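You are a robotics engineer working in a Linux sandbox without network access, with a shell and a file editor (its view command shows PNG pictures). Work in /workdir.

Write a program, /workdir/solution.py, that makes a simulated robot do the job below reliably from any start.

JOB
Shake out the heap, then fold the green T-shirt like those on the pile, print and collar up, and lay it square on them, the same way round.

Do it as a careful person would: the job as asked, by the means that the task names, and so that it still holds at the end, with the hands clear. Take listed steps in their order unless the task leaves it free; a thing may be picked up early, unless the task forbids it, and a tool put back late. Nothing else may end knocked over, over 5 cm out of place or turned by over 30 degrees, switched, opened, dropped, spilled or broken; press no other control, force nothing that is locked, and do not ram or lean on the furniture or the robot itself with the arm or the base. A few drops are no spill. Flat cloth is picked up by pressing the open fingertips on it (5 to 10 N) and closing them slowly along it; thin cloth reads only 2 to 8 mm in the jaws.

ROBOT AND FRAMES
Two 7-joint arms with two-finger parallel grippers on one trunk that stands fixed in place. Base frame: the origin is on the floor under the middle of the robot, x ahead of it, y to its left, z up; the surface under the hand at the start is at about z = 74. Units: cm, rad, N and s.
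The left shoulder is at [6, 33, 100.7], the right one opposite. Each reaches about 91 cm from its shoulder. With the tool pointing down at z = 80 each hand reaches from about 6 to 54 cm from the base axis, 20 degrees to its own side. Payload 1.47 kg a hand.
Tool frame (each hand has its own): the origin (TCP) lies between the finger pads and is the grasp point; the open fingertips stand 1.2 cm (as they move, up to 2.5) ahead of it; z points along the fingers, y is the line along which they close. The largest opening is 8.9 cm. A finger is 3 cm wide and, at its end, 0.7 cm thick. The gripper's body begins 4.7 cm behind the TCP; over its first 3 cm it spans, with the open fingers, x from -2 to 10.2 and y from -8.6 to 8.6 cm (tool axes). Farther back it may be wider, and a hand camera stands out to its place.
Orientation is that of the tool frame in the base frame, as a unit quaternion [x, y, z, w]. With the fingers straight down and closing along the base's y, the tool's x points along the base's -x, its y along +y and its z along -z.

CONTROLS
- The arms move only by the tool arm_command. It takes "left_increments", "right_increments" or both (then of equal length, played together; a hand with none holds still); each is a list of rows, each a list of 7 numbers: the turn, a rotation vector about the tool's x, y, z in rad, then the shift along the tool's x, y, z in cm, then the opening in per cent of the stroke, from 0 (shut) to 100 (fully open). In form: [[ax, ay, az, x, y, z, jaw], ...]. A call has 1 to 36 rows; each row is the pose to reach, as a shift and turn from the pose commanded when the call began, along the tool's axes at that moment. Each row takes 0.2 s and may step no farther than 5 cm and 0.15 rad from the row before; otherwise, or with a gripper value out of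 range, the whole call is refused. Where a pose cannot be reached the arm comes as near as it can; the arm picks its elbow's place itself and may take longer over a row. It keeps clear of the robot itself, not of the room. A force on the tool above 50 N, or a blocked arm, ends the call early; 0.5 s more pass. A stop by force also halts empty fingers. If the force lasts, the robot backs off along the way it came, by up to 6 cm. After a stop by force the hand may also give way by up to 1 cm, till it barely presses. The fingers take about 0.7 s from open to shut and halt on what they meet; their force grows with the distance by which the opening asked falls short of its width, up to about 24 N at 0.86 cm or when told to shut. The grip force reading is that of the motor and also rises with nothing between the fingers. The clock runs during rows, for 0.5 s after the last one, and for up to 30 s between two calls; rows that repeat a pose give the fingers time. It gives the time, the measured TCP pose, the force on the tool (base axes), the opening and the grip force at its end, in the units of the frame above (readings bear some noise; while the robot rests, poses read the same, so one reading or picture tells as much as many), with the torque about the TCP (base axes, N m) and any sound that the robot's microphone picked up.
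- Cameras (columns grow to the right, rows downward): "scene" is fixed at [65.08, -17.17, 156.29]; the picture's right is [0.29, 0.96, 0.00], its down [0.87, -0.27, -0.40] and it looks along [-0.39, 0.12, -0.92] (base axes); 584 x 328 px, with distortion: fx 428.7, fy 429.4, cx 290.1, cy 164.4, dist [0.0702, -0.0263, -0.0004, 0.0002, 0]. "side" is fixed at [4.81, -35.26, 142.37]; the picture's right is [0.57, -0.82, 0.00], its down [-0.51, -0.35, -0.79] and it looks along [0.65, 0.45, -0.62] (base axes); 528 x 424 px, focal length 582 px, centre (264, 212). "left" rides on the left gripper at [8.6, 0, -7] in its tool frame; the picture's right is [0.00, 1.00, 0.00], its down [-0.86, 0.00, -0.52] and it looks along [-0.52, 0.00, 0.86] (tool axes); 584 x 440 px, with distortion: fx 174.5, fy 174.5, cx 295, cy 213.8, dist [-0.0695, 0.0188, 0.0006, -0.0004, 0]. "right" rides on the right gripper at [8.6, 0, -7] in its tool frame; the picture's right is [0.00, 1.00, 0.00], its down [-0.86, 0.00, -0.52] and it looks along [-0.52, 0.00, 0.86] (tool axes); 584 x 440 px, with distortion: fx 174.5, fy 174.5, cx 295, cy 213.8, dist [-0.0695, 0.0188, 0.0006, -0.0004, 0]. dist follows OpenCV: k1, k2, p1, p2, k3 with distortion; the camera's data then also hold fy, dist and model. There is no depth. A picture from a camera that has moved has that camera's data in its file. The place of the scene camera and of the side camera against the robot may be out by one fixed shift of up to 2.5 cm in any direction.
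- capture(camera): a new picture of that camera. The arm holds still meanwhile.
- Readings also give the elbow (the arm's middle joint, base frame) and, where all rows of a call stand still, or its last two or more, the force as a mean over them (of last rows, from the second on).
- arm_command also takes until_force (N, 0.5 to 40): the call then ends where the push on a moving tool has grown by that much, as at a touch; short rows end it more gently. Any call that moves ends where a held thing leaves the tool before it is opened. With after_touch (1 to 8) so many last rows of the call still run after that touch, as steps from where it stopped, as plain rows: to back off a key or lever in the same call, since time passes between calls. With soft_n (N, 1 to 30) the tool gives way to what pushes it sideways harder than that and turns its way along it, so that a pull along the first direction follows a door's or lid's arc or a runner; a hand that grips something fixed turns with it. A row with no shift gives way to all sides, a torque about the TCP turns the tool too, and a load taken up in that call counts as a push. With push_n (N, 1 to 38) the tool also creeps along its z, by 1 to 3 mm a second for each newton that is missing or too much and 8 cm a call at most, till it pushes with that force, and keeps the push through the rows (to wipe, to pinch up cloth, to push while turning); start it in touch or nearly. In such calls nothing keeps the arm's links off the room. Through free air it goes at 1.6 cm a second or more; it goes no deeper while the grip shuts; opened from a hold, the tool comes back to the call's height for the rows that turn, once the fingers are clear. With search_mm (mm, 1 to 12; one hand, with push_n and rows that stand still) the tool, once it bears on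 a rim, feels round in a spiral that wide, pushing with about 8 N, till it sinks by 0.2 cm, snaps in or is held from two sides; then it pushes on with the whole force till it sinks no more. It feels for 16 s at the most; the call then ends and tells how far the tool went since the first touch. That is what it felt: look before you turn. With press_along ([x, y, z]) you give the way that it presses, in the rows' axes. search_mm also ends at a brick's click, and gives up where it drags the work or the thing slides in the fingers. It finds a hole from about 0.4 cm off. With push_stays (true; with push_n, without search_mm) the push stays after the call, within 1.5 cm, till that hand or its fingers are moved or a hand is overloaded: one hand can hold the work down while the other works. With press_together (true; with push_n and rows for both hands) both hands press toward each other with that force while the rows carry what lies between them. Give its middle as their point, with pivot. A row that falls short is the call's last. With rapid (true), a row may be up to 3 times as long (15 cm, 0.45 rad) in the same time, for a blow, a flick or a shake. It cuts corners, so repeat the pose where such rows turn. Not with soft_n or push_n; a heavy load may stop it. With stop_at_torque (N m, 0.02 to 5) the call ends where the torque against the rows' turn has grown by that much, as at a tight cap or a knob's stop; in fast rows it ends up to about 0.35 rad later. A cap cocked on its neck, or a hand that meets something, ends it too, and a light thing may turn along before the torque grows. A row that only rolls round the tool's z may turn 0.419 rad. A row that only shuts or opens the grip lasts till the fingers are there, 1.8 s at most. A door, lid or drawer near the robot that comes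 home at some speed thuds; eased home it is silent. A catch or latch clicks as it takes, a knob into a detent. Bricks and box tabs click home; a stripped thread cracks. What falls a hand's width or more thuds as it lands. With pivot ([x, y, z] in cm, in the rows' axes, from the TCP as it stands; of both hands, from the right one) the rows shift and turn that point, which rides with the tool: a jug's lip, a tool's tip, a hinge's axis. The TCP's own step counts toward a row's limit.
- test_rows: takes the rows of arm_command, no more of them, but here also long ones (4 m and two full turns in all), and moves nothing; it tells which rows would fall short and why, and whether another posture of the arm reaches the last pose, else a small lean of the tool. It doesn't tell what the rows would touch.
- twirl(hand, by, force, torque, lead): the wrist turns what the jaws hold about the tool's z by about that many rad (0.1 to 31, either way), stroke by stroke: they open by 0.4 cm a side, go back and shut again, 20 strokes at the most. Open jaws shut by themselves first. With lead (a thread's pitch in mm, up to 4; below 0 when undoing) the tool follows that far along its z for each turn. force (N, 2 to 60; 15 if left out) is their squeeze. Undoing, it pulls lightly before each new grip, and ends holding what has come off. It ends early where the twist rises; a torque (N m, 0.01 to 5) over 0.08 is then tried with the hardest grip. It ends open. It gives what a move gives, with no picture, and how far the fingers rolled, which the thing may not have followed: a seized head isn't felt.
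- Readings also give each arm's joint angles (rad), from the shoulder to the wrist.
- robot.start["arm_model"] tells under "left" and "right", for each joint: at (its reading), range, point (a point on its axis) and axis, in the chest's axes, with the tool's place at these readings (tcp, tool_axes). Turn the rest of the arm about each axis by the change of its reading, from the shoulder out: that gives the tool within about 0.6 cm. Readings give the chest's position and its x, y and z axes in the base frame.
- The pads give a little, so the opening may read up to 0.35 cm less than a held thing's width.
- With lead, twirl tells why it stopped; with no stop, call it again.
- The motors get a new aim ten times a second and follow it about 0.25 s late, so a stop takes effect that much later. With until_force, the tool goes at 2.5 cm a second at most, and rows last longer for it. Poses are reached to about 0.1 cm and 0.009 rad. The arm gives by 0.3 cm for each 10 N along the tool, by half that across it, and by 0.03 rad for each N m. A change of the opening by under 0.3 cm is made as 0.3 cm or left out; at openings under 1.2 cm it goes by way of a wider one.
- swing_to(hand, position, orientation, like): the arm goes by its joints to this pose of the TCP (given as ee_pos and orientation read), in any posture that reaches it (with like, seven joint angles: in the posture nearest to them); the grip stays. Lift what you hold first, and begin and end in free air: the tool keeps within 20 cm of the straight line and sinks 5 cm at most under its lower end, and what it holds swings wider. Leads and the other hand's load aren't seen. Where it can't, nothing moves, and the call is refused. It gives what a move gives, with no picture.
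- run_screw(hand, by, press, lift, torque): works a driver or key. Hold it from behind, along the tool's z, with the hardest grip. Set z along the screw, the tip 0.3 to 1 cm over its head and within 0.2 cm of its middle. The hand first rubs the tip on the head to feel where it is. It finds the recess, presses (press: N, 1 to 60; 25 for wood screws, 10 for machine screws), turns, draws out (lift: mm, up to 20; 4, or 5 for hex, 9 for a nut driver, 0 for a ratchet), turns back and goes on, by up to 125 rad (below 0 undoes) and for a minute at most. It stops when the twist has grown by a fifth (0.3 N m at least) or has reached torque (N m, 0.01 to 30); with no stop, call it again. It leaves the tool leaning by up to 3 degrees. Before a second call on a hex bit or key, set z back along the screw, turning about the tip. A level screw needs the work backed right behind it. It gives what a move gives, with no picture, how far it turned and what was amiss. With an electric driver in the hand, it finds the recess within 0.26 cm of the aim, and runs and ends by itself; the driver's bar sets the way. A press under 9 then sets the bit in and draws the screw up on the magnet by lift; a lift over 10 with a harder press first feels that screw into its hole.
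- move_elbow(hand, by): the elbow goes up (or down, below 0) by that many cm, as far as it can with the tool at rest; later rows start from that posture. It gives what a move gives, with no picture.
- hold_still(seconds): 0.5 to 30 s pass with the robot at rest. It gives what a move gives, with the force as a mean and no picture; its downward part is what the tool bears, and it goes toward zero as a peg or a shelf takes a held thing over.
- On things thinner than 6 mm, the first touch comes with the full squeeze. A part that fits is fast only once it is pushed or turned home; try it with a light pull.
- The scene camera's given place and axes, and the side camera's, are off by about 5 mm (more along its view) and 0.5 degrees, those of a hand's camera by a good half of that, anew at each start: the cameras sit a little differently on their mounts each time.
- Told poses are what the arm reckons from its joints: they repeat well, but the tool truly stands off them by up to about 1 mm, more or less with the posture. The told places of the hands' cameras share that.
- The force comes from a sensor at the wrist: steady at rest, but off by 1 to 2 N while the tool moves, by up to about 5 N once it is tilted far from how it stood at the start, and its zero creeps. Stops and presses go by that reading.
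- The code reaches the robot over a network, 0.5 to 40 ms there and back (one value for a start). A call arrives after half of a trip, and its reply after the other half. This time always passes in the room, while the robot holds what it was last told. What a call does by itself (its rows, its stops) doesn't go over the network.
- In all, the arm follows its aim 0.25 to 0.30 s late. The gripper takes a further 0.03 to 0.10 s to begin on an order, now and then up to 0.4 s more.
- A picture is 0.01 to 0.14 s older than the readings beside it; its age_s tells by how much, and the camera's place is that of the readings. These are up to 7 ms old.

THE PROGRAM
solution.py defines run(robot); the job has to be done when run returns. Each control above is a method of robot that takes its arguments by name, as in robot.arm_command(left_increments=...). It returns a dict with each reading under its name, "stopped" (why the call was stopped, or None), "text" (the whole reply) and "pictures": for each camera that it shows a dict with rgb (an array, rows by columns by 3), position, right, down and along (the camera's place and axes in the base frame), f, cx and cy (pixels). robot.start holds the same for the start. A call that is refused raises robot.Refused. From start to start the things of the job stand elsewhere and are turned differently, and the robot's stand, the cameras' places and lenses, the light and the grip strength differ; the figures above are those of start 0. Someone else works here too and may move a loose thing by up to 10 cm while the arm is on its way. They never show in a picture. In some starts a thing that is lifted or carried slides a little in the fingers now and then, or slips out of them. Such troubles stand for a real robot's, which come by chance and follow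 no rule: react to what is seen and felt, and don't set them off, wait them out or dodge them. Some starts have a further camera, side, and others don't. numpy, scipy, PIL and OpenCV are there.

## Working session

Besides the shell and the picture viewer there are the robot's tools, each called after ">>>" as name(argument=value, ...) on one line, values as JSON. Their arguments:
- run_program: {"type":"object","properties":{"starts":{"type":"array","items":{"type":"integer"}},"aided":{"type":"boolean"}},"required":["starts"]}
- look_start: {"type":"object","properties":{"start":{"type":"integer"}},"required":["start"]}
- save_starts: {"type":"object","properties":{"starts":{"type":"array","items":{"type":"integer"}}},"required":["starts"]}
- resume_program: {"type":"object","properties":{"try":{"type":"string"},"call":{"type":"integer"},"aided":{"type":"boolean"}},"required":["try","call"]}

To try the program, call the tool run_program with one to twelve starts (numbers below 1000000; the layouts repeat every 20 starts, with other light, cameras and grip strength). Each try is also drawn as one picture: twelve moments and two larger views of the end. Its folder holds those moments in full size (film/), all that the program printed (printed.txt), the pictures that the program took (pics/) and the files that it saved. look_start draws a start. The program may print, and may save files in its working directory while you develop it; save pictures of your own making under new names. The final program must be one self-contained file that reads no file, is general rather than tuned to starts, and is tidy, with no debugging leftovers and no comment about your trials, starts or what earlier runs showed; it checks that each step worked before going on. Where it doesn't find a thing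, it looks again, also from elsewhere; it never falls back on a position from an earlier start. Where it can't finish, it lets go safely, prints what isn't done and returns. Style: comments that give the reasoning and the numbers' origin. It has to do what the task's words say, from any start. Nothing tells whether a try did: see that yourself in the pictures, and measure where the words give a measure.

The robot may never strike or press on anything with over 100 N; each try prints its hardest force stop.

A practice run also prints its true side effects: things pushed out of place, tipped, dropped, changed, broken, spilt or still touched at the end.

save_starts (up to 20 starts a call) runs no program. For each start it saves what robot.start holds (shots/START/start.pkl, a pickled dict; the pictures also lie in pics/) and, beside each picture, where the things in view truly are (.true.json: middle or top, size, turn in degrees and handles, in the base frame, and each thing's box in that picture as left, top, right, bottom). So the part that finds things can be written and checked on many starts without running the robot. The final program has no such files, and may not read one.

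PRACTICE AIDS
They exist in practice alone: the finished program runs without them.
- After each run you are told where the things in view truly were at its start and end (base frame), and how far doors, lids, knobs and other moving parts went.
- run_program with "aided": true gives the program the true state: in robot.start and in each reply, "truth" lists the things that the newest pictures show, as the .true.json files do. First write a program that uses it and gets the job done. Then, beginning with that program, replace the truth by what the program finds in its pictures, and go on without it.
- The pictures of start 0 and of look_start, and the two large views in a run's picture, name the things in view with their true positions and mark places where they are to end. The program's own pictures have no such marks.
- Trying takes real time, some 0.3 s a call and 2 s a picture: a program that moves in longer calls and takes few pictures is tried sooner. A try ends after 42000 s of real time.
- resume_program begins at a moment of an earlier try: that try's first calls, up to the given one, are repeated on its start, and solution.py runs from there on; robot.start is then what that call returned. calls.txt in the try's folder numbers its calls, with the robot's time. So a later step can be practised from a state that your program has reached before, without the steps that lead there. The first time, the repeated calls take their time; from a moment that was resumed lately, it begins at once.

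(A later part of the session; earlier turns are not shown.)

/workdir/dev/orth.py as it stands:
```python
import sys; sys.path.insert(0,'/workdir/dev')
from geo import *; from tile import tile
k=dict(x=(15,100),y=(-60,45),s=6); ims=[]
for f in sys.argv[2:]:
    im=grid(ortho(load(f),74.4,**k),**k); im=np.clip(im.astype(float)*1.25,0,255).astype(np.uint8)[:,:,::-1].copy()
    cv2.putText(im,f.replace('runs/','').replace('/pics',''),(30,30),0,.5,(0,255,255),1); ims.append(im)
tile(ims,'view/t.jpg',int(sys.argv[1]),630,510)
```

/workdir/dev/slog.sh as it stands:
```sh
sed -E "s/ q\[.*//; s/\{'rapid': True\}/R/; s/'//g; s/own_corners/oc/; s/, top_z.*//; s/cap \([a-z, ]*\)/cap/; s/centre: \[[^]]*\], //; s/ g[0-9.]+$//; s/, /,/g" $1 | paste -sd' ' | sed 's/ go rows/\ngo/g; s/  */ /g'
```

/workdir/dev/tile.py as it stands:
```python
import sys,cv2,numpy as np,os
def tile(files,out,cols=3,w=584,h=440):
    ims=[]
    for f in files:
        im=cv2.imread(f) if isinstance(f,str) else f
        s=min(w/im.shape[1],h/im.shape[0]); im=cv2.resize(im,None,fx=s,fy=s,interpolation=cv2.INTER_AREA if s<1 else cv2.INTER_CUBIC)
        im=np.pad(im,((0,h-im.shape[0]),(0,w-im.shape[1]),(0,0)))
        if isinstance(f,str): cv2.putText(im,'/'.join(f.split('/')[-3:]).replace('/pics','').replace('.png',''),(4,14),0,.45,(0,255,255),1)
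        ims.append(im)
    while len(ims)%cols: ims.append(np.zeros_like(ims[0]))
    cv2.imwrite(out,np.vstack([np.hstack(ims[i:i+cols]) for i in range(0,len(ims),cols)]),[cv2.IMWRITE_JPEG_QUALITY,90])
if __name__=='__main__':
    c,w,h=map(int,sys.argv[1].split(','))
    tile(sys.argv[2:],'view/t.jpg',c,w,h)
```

View /workdir/view/a.jpg

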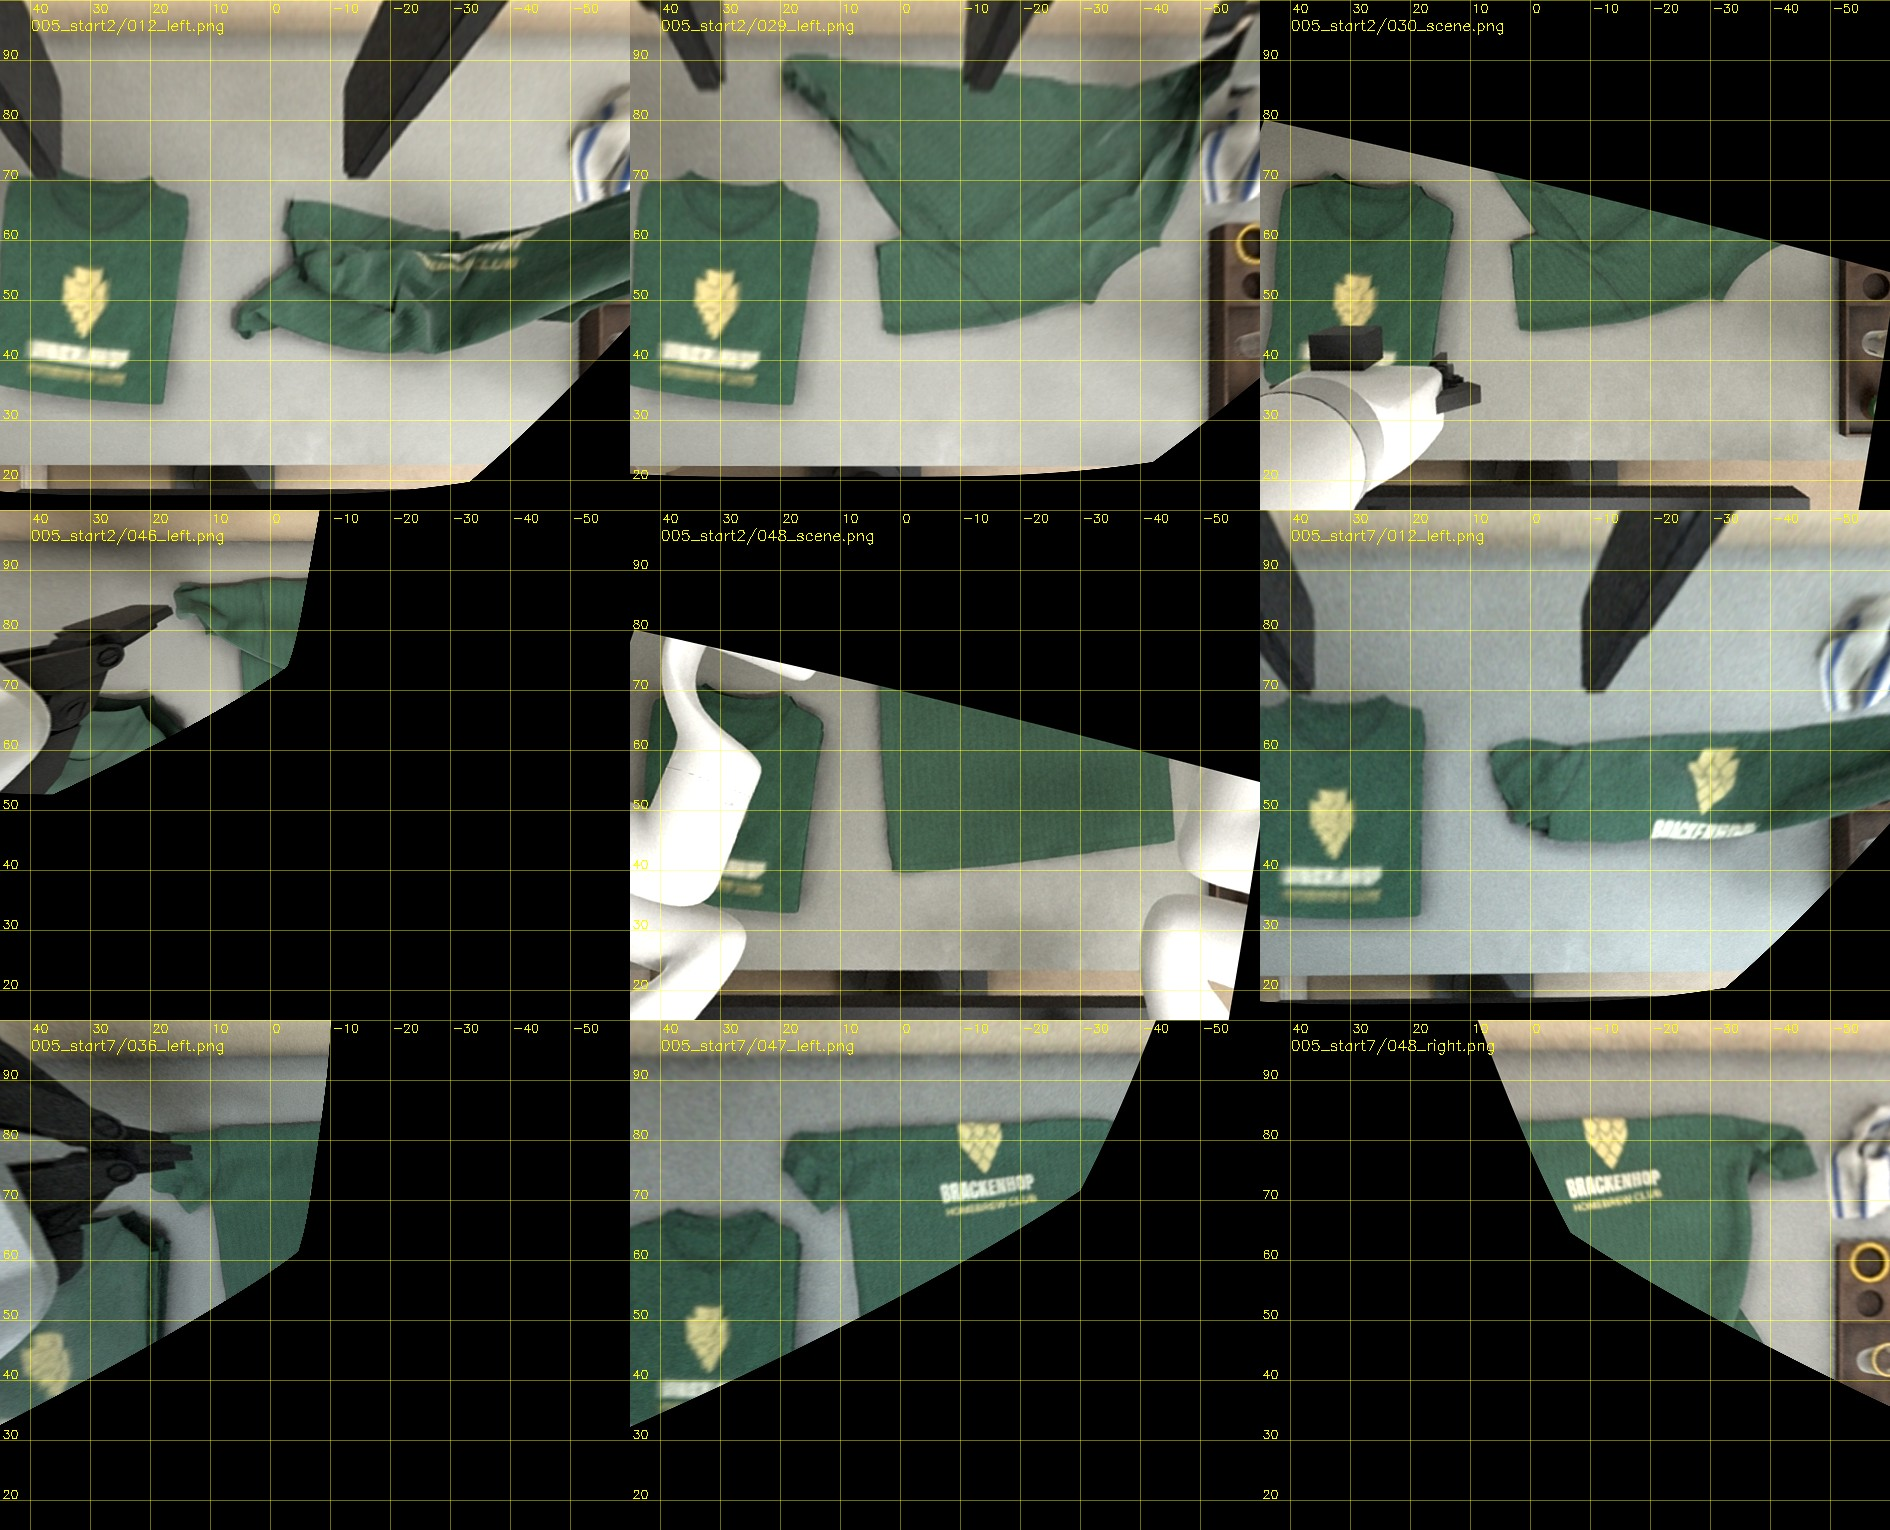

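View /workdir/view/t.jpg

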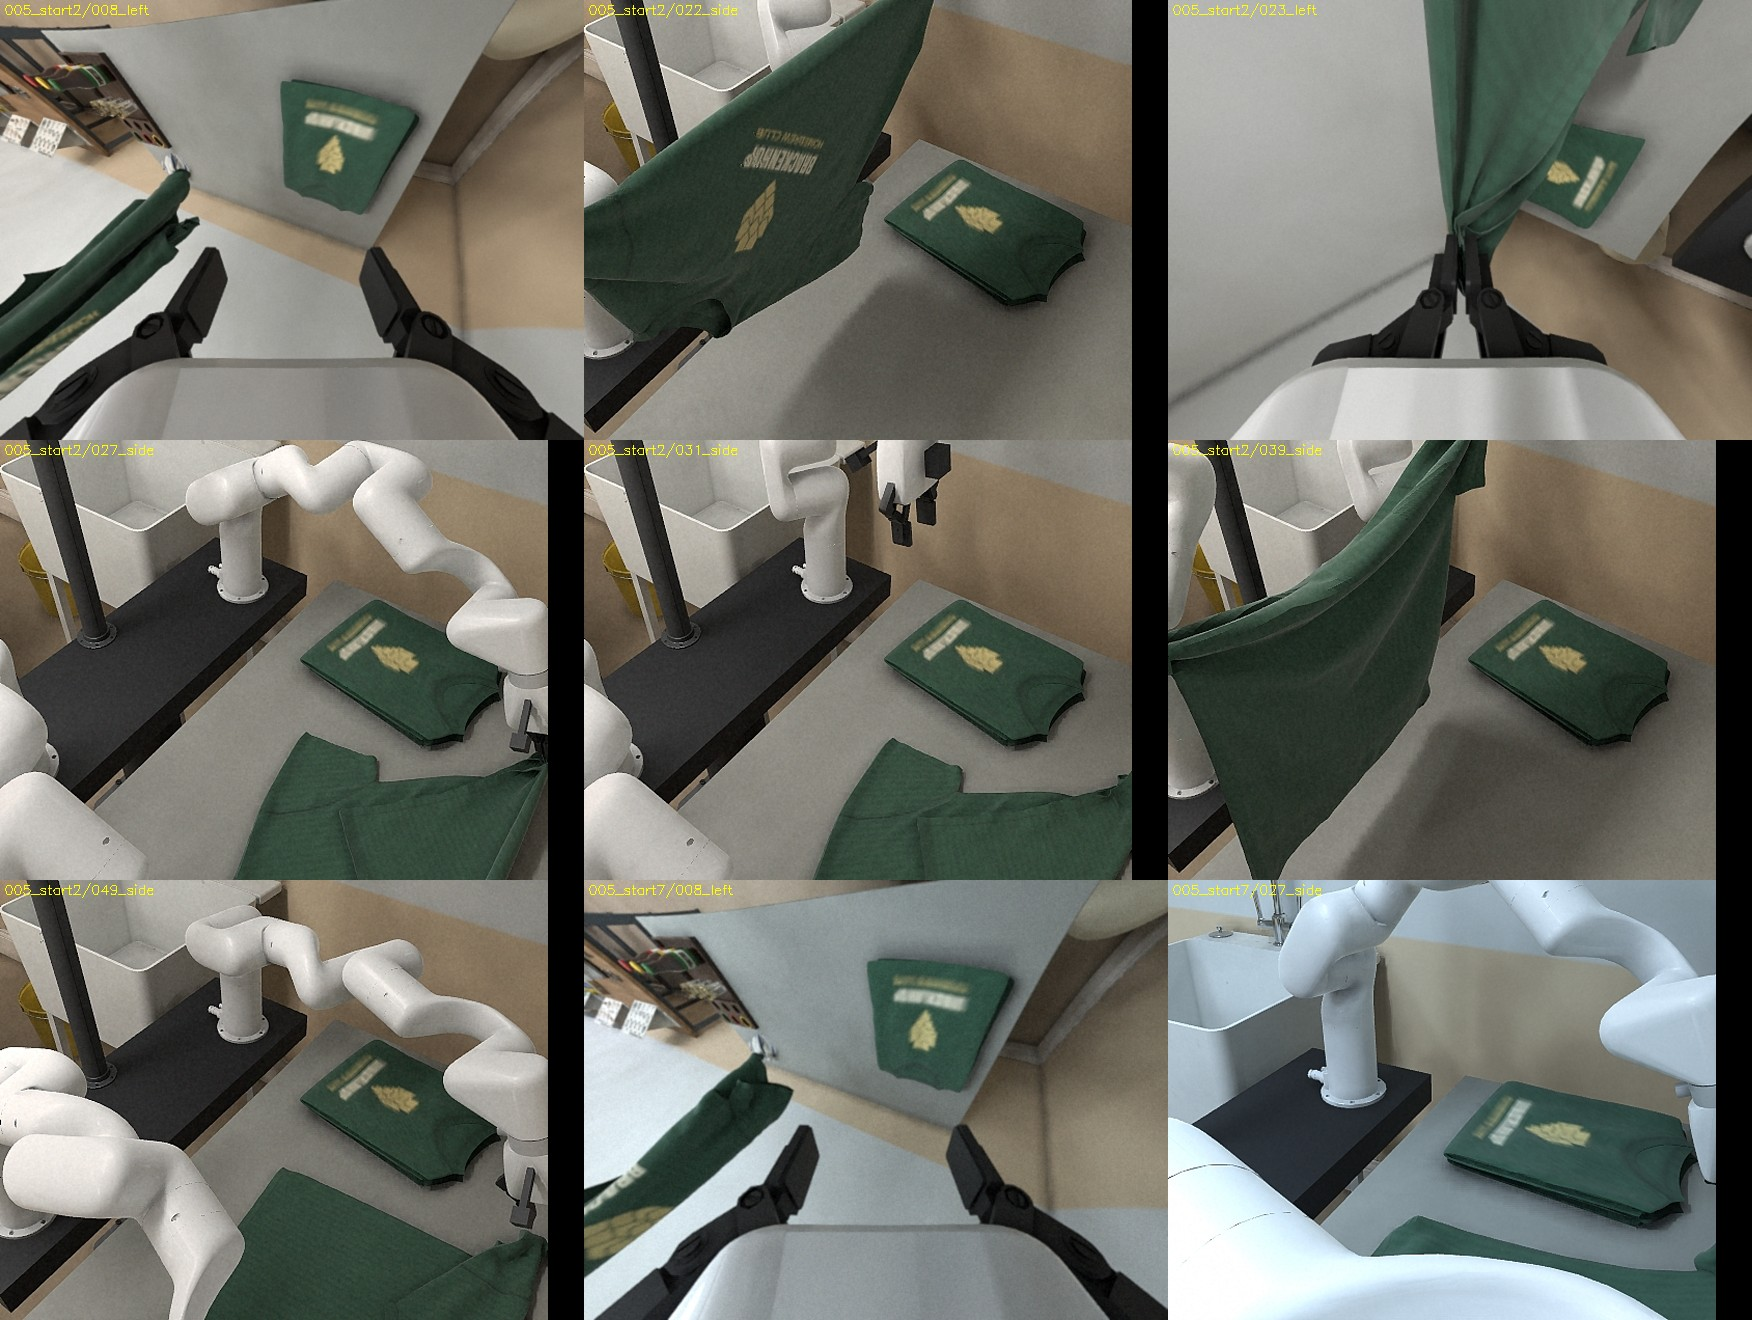

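```bash
cd /workdir; for s in 0 1 3; do echo == $s; bash dev/slog.sh runs/005_start$s/log.txt | sed -E 's/F\[[^]]*\] //g; s/real [0-9]+ //; s/\.[0-9]+([],])/\1/g' | cut -c1-300; done; for s in 0 1 3; do ls runs/005_start$s/pics/*.png | xargs -n1 basename | sed 's/.png//' | tr '\n' ' '; echo; done
```

```text
== 0
go rows 3 R t 1.9 dt 1.9 left [35,34,110] w8.88 right [37,-34,105] w8.88
go 9 R t 9.9 dt 8.0 right [53,-7,87] w0.23 cap {oc: [[64,-6,74],[53,-9,74],[62,4,75],[61,-13,74]],neck: [43,-4,74],lies_open: 0.12
go 13 R t 13.8 dt 3.9 left [31,38,111] w8.88 right [50,-8,164] w0.23 cap {oc: [[60,-11,135],[55,-1,130],[51,-3,119],[54,-14,125]],neck: [47,-7,127],lies_open: 0.08 hang 2 44.783898892347466
go 12 R t 17.2 dt 3.4 left [41,11,108] w8.88 right [46,-30,87] w0.23 cap {oc: [[58,-19,74],[55,-2,78],[52,1,74],[55,-9,74]],neck: [48,-3,74],lies_open: 0.18
go 7 R t 19.2 dt 2.0 left [52,-0,77] w6.01
go 7 {push_n: 7} t 22.7 dt 3.5 left [52,-0,77] w0.75 cap {oc: [[58,-18,74],[54,-0,76],[52,1,74],[55,-8,74]],neck: [47,-2,74],lies_open: 0.17
go 3 {} t 24.5 dt 1.8 right [41,-30,92] w8.88
go 13 R t 28.0 dt 3.5 left [50,-4,163] w0.64 right [31,-38,111] w8.88 cap {oc: [[50,2,122],[52,-4,165],[54,-5,162],[51,-5,118]],neck: [51,-3,155],lies_open: 0.07 hang 3 45.46381858137303
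go 13 R t 33.3 dt 5.3 left [45,6,84] w0.48 right [41,-36,108] w8.88 cap {oc: [[52,-20,74],[48,6,85],[49,5,81],[49,-24,74]],neck: [49,1,74],lies_open: 0.2
go 7 R t 35.8 dt 2.5 right [50,-22,77] w6.12
go 7 {push_n: 7} t 44.1 dt 8.3 right [50,-22,77] w0.68 cap {oc: [[52,-20,74],[48,6,85],[49,5,81],[49,-24,74]],neck: [49,0,75],lies_open: 0.2
go 11 R t 47.0 dt 2.9 left [34,-2,130] w0.4 right [34,-43,129] w0.4 cap {oc: [[35,-46,96],[35,-34,103],[36,-3,126],[31,-24,86]],neck: [33,-7,120],lies_open: 0.15
go 14 R t 50.9 dt 3.9 left [74,-1,88] w0.4 right [73,-44,88] w0.4 !! right hand out of reach,approached as far as the arm can: row 12 (row 12: the arm is stretched; short by 1.0 cm and 0.0 rad) cap {oc: [[58,-49,74],[62,-36,74],[74,-2,83],[42,-23,74]],neck: [71,-6,81],lies_open: 0.37
go 9 R t 55.3 dt 4.4 left [75,-0,92] w6.01 right [73,-44,90] w6.01 !! right hand out of reach,approached as far as the arm can: row 2 (row 2: the arm is stretched; short by 2.4 cm and 0.0 rad) cap {oc: [[58,-49,74],[62,-35,74],[71,-2,76],[42,-23,74]],neck: [70,-6,74],lies_open: 0.43
== 1
go rows 3 R t 2.0 dt 2.0 left [35,34,109] w8.88 right [37,-34,104] w8.88
go 10 R t 4.5 dt 2.5 right [45,-4,78] w5.12
go 7 {push_n: 7} t 12.3 dt 7.8 right [45,-4,77] w0.12 cap {oc: [[64,-6,74],[53,-9,74],[62,4,75],[61,-13,74]],neck: [43,-3,74],lies_open: 0.12
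go 13 R t 14.2 dt 1.9 STOP stopped in row 7 (right hand): the held thing left the tool; the commanded pose is now the measured one left [32,37,111] w8.88 right [47,-6,129] w0.0 cap {oc: [[64,-7,74],[52,-9,74],[41,10,74],[55,-15,74]],neck: [35,-4,74],lies_open: 0.18 hang 1 56.00666567472126
go 8 R t 17.3 dt 3.1 left [41,12,108] w8.88 right [46,-32,97] w0.0 cap {oc: [[64,-7,74],[52,-9,74],[41,10,74],[55,-15,74]],neck: [35,-4,74],lies_open: 0.18
go 7 R t 19.3 dt 2.0 left [51,-8,77] w6.12
go 7 {push_n: 7} t 23.3 dt 4.0 left [51,-7,77] w0.72 cap {oc: [[64,-7,74],[53,-8,74],[41,10,74],[55,-16,74]],neck: [35,-5,74],lies_open: 0.18
go 3 {} t 25.9 dt 2.6 right [40,-33,102] w8.88
go 13 R t 29.1 dt 3.2 left [50,-4,163] w0.6 right [32,-38,111] w8.88 cap {oc: [[59,-6,140],[50,1,126],[53,-0,128],[60,-12,139]],neck: [52,-10,139],lies_open: 0.08 hang 1 37.71041368110406
go 14 R t 33.0 dt 3.9 STOP stopped in row 14 (left hand): the force on the tool passed its limit at 50 N (the readings are from after the stop); the commanded pose is now the measured one left [46,4,79] w0.6 right [41,-36,108] w8.88 !! stops so far: 1,the hardest at 50 N cap {oc: [[55,-18,76],[52,-1
go 7 R t 35.1 dt 2.1 right [52,-13,77] w6.15 !! stops so far: 1,the hardest at 50 N
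go 7 {push_n: 7} t 38.3 dt 3.2 right [52,-13,77] w0.88 !! stops so far: 1,the hardest at 50 N cap {oc: [[55,-15,76],[52,-15,74],[53,-22,74],[51,-18,77]],neck: [45,-17,78],lies_open: 0.14
go 12 R t 41.2 dt 2.9 STOP stopped in row 11 (right hand): the held thing left the tool; the commanded pose is now the measured one left [38,-9,129] w0.55 right [38,-43,129] w0.0 !! stops so far: 1,the hardest at 50 N cap {oc: [[42,-18,102],[28,-16,91],[42,-15,93],[46,-20,101]],neck: [36,-20,103],li
go 15 R t 45.7 dt 4.5 left [75,-9,87] w0.55 right [78,-43,84] w0.0 !! left hand out of reach,approached as far as the arm can: row 14 (row 14: the arm is stretched; short by 3.8 cm and 0.017 rad) !! stops so far: 1,the hardest at 50 N cap {oc: [[58,-15,74],[44,-6,74],[56,-7,74],[62,-13,74]],neck: [5
go 9 R t 48.0 dt 2.3 left [75,-9,89] w6.0 right [78,-43,88] w6.05 !! left hand out of reach,approached as far as the arm can: row 2 (row 2: the arm is stretched; short by 1.0 cm and 0.0 rad) !! stops so far: 1,the hardest at 50 N cap {oc: [[58,-15,74],[44,-6,74],[56,-7,74],[62,-13,74]],neck: [54,-17
== 3
go rows 3 R t 2.0 dt 2.0 left [35,35,109] w8.87 right [37,-34,104] w8.87
go 7 R t 4.1 dt 2.1 right [46,-14,77] w4.96
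go 7 {push_n: 7} t 7.9 dt 3.8 right [46,-14,77] w0.44 cap {oc: [[43,-4,74],[54,-1,74],[46,-14,74],[46,2,74]],neck: [63,-6,74],lies_open: 0.11
go 13 R t 11.9 dt 4.0 left [31,38,112] w8.87 right [50,-7,163] w0.36 cap {oc: [[48,-6,95],[61,-9,117],[52,-6,163],[63,-6,101]],neck: [49,-10,132],lies_open: 0.07 hang 0 68.4908826049132
go 10 R t 15.4 dt 3.5 left [42,12,107] w8.87 right [46,-34,107] w0.36 cap {oc: [[47,-1,74],[57,-14,74],[48,-34,106],[61,-0,74]],neck: [47,-32,75],lies_open: 0.19
go 7 R t 17.4 dt 2.0 left [48,-3,77] w5.0
go 7 {push_n: 7} t 21.3 dt 3.9 left [48,-3,77] w1.01 cap {oc: [[47,-2,74],[57,-14,74],[48,-34,106],[61,-0,74]],neck: [47,-31,75],lies_open: 0.19
go 11 R t 24.1 dt 2.8 left [33,18,129] w0.87 right [34,-43,130] w0.32 cap {oc: [[36,20,120],[36,-0,103],[35,-42,128],[41,20,112]],neck: [36,-13,112],lies_open: 0.13
go 14 R t 27.8 dt 3.7 left [82,20,81] w0.84 right [82,-45,81] w0.29 cap {oc: [[77,22,74],[59,1,74],[83,-44,79],[73,22,74]],neck: [73,-13,74],lies_open: 0.31
go 9 R t 32.1 dt 4.3 left [42,9,119] w8.87 right [41,-33,119] w8.87 cap {oc: [[77,24,74],[59,3,74],[87,-31,75],[73,24,74]],neck: [73,-11,74],lies_open: 0.31 shoulders [(array([74, 5]),array([0,0])),(array([ 80,-20]),array([0,0]))]
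go 10 R t 35.3 dt 3.2 left [72,5,86] w6.04 right [76,-21,87] w5.97 !! left hand out of reach,approached as far as the arm can: row 7 (row 7: the arm is stretched; short by 3.2 cm and 0.105 rad) !! right hand out of reach,approached as far as the arm can: row 7 (row 7: the arm is stretched; short by 
go 7 {push_n: 7} t 38.3 dt 3.0 left [72,5,84] w0.0 right [76,-21,85] w0.0 cap {oc: [[77,24,74],[59,3,74],[87,-31,75],[73,24,74]],neck: [73,-11,74],lies_open: 0.31
go 11 R t 39.6 dt 1.3 left [72,5,86] w0.0 right [76,-21,88] w0.0 !! left hand out of reach,approached as far as the arm can: row 1 (row 1: the arm is stretched; short by 4.4 cm and 0.0 rad) !! right hand out of reach,approached as far as the arm can: row 1 (row 1: the arm is stretched; short by 4.2 
go 27 R t 48.2 dt 8.6 left [81,-4,84] w0.0 right [82,-31,83] w0.0 !! left hand out of reach,approached as far as the arm can: row 26 (row 26: the arm is stretched; short by 1.2 cm and 0.0 rad)
go 9 R t 49.8 dt 1.6 left [81,-4,90] w6.0 right [82,-31,91] w6.0 !! left hand out of reach,approached as far as the arm can: row 3 (row 3: the arm is stretched; short by 2.0 cm and 0.0 rad) cap {oc: [[77,24,74],[59,3,74],[87,-31,75],[73,24,74]],neck: [73,-11,74],lies_open: 0.31
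000_left 000_right 000_scene 000_side 004_side 005_right 007_left 008_scene 009_side 011_left 012_scene 013_side 017_left 018_scene 022_right 023_scene 024_side 027_right 028_scene 029_side 033_right 034_scene 036_scene 037_side 038_left 039_right 041_scene 042_side 044_left 045_right 046_scene 047_side 
000_left 000_right 000_scene 000_side 005_right 006_scene 008_left 009_scene 010_side 012_left 013_scene 014_side 018_left 019_scene 023_right 024_scene 025_side 027_right 028_scene 029_side 033_right 034_scene 036_scene 037_side 038_left 039_right 041_scene 042_side 044_left 045_right 046_scene 047_side 
000_left 000_right 000_scene 000_side 005_right 006_scene 008_left 009_scene 010_side 012_left 013_scene 014_side 018_left 019_scene 021_scene 022_side 023_left 024_right 026_scene 027_side 029_left 030_right 031_scene 032_side 036_left 037_right 038_scene 040_scene 041_side 045_left 046_right 047_scene 048_side 
```

```bash
cd /workdir; python3 dev/orth.py 3 runs/005_start0/pics/{011_left,027_right}.png runs/005_start1/pics/012_left.png runs/005_start3/pics/{012_left,029_left}.png runs/005_start5/pics/012_left.png; cp view/t.jpg view/a.jpg; python3 dev/tile.py 3,584,440 runs/005_start0/pics/{004_side,007_left,022_right}.png runs/005_start1/pics/{005_right,023_right}.png runs/005_start3/pics/008_left.png
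```

```text
(no output)
```

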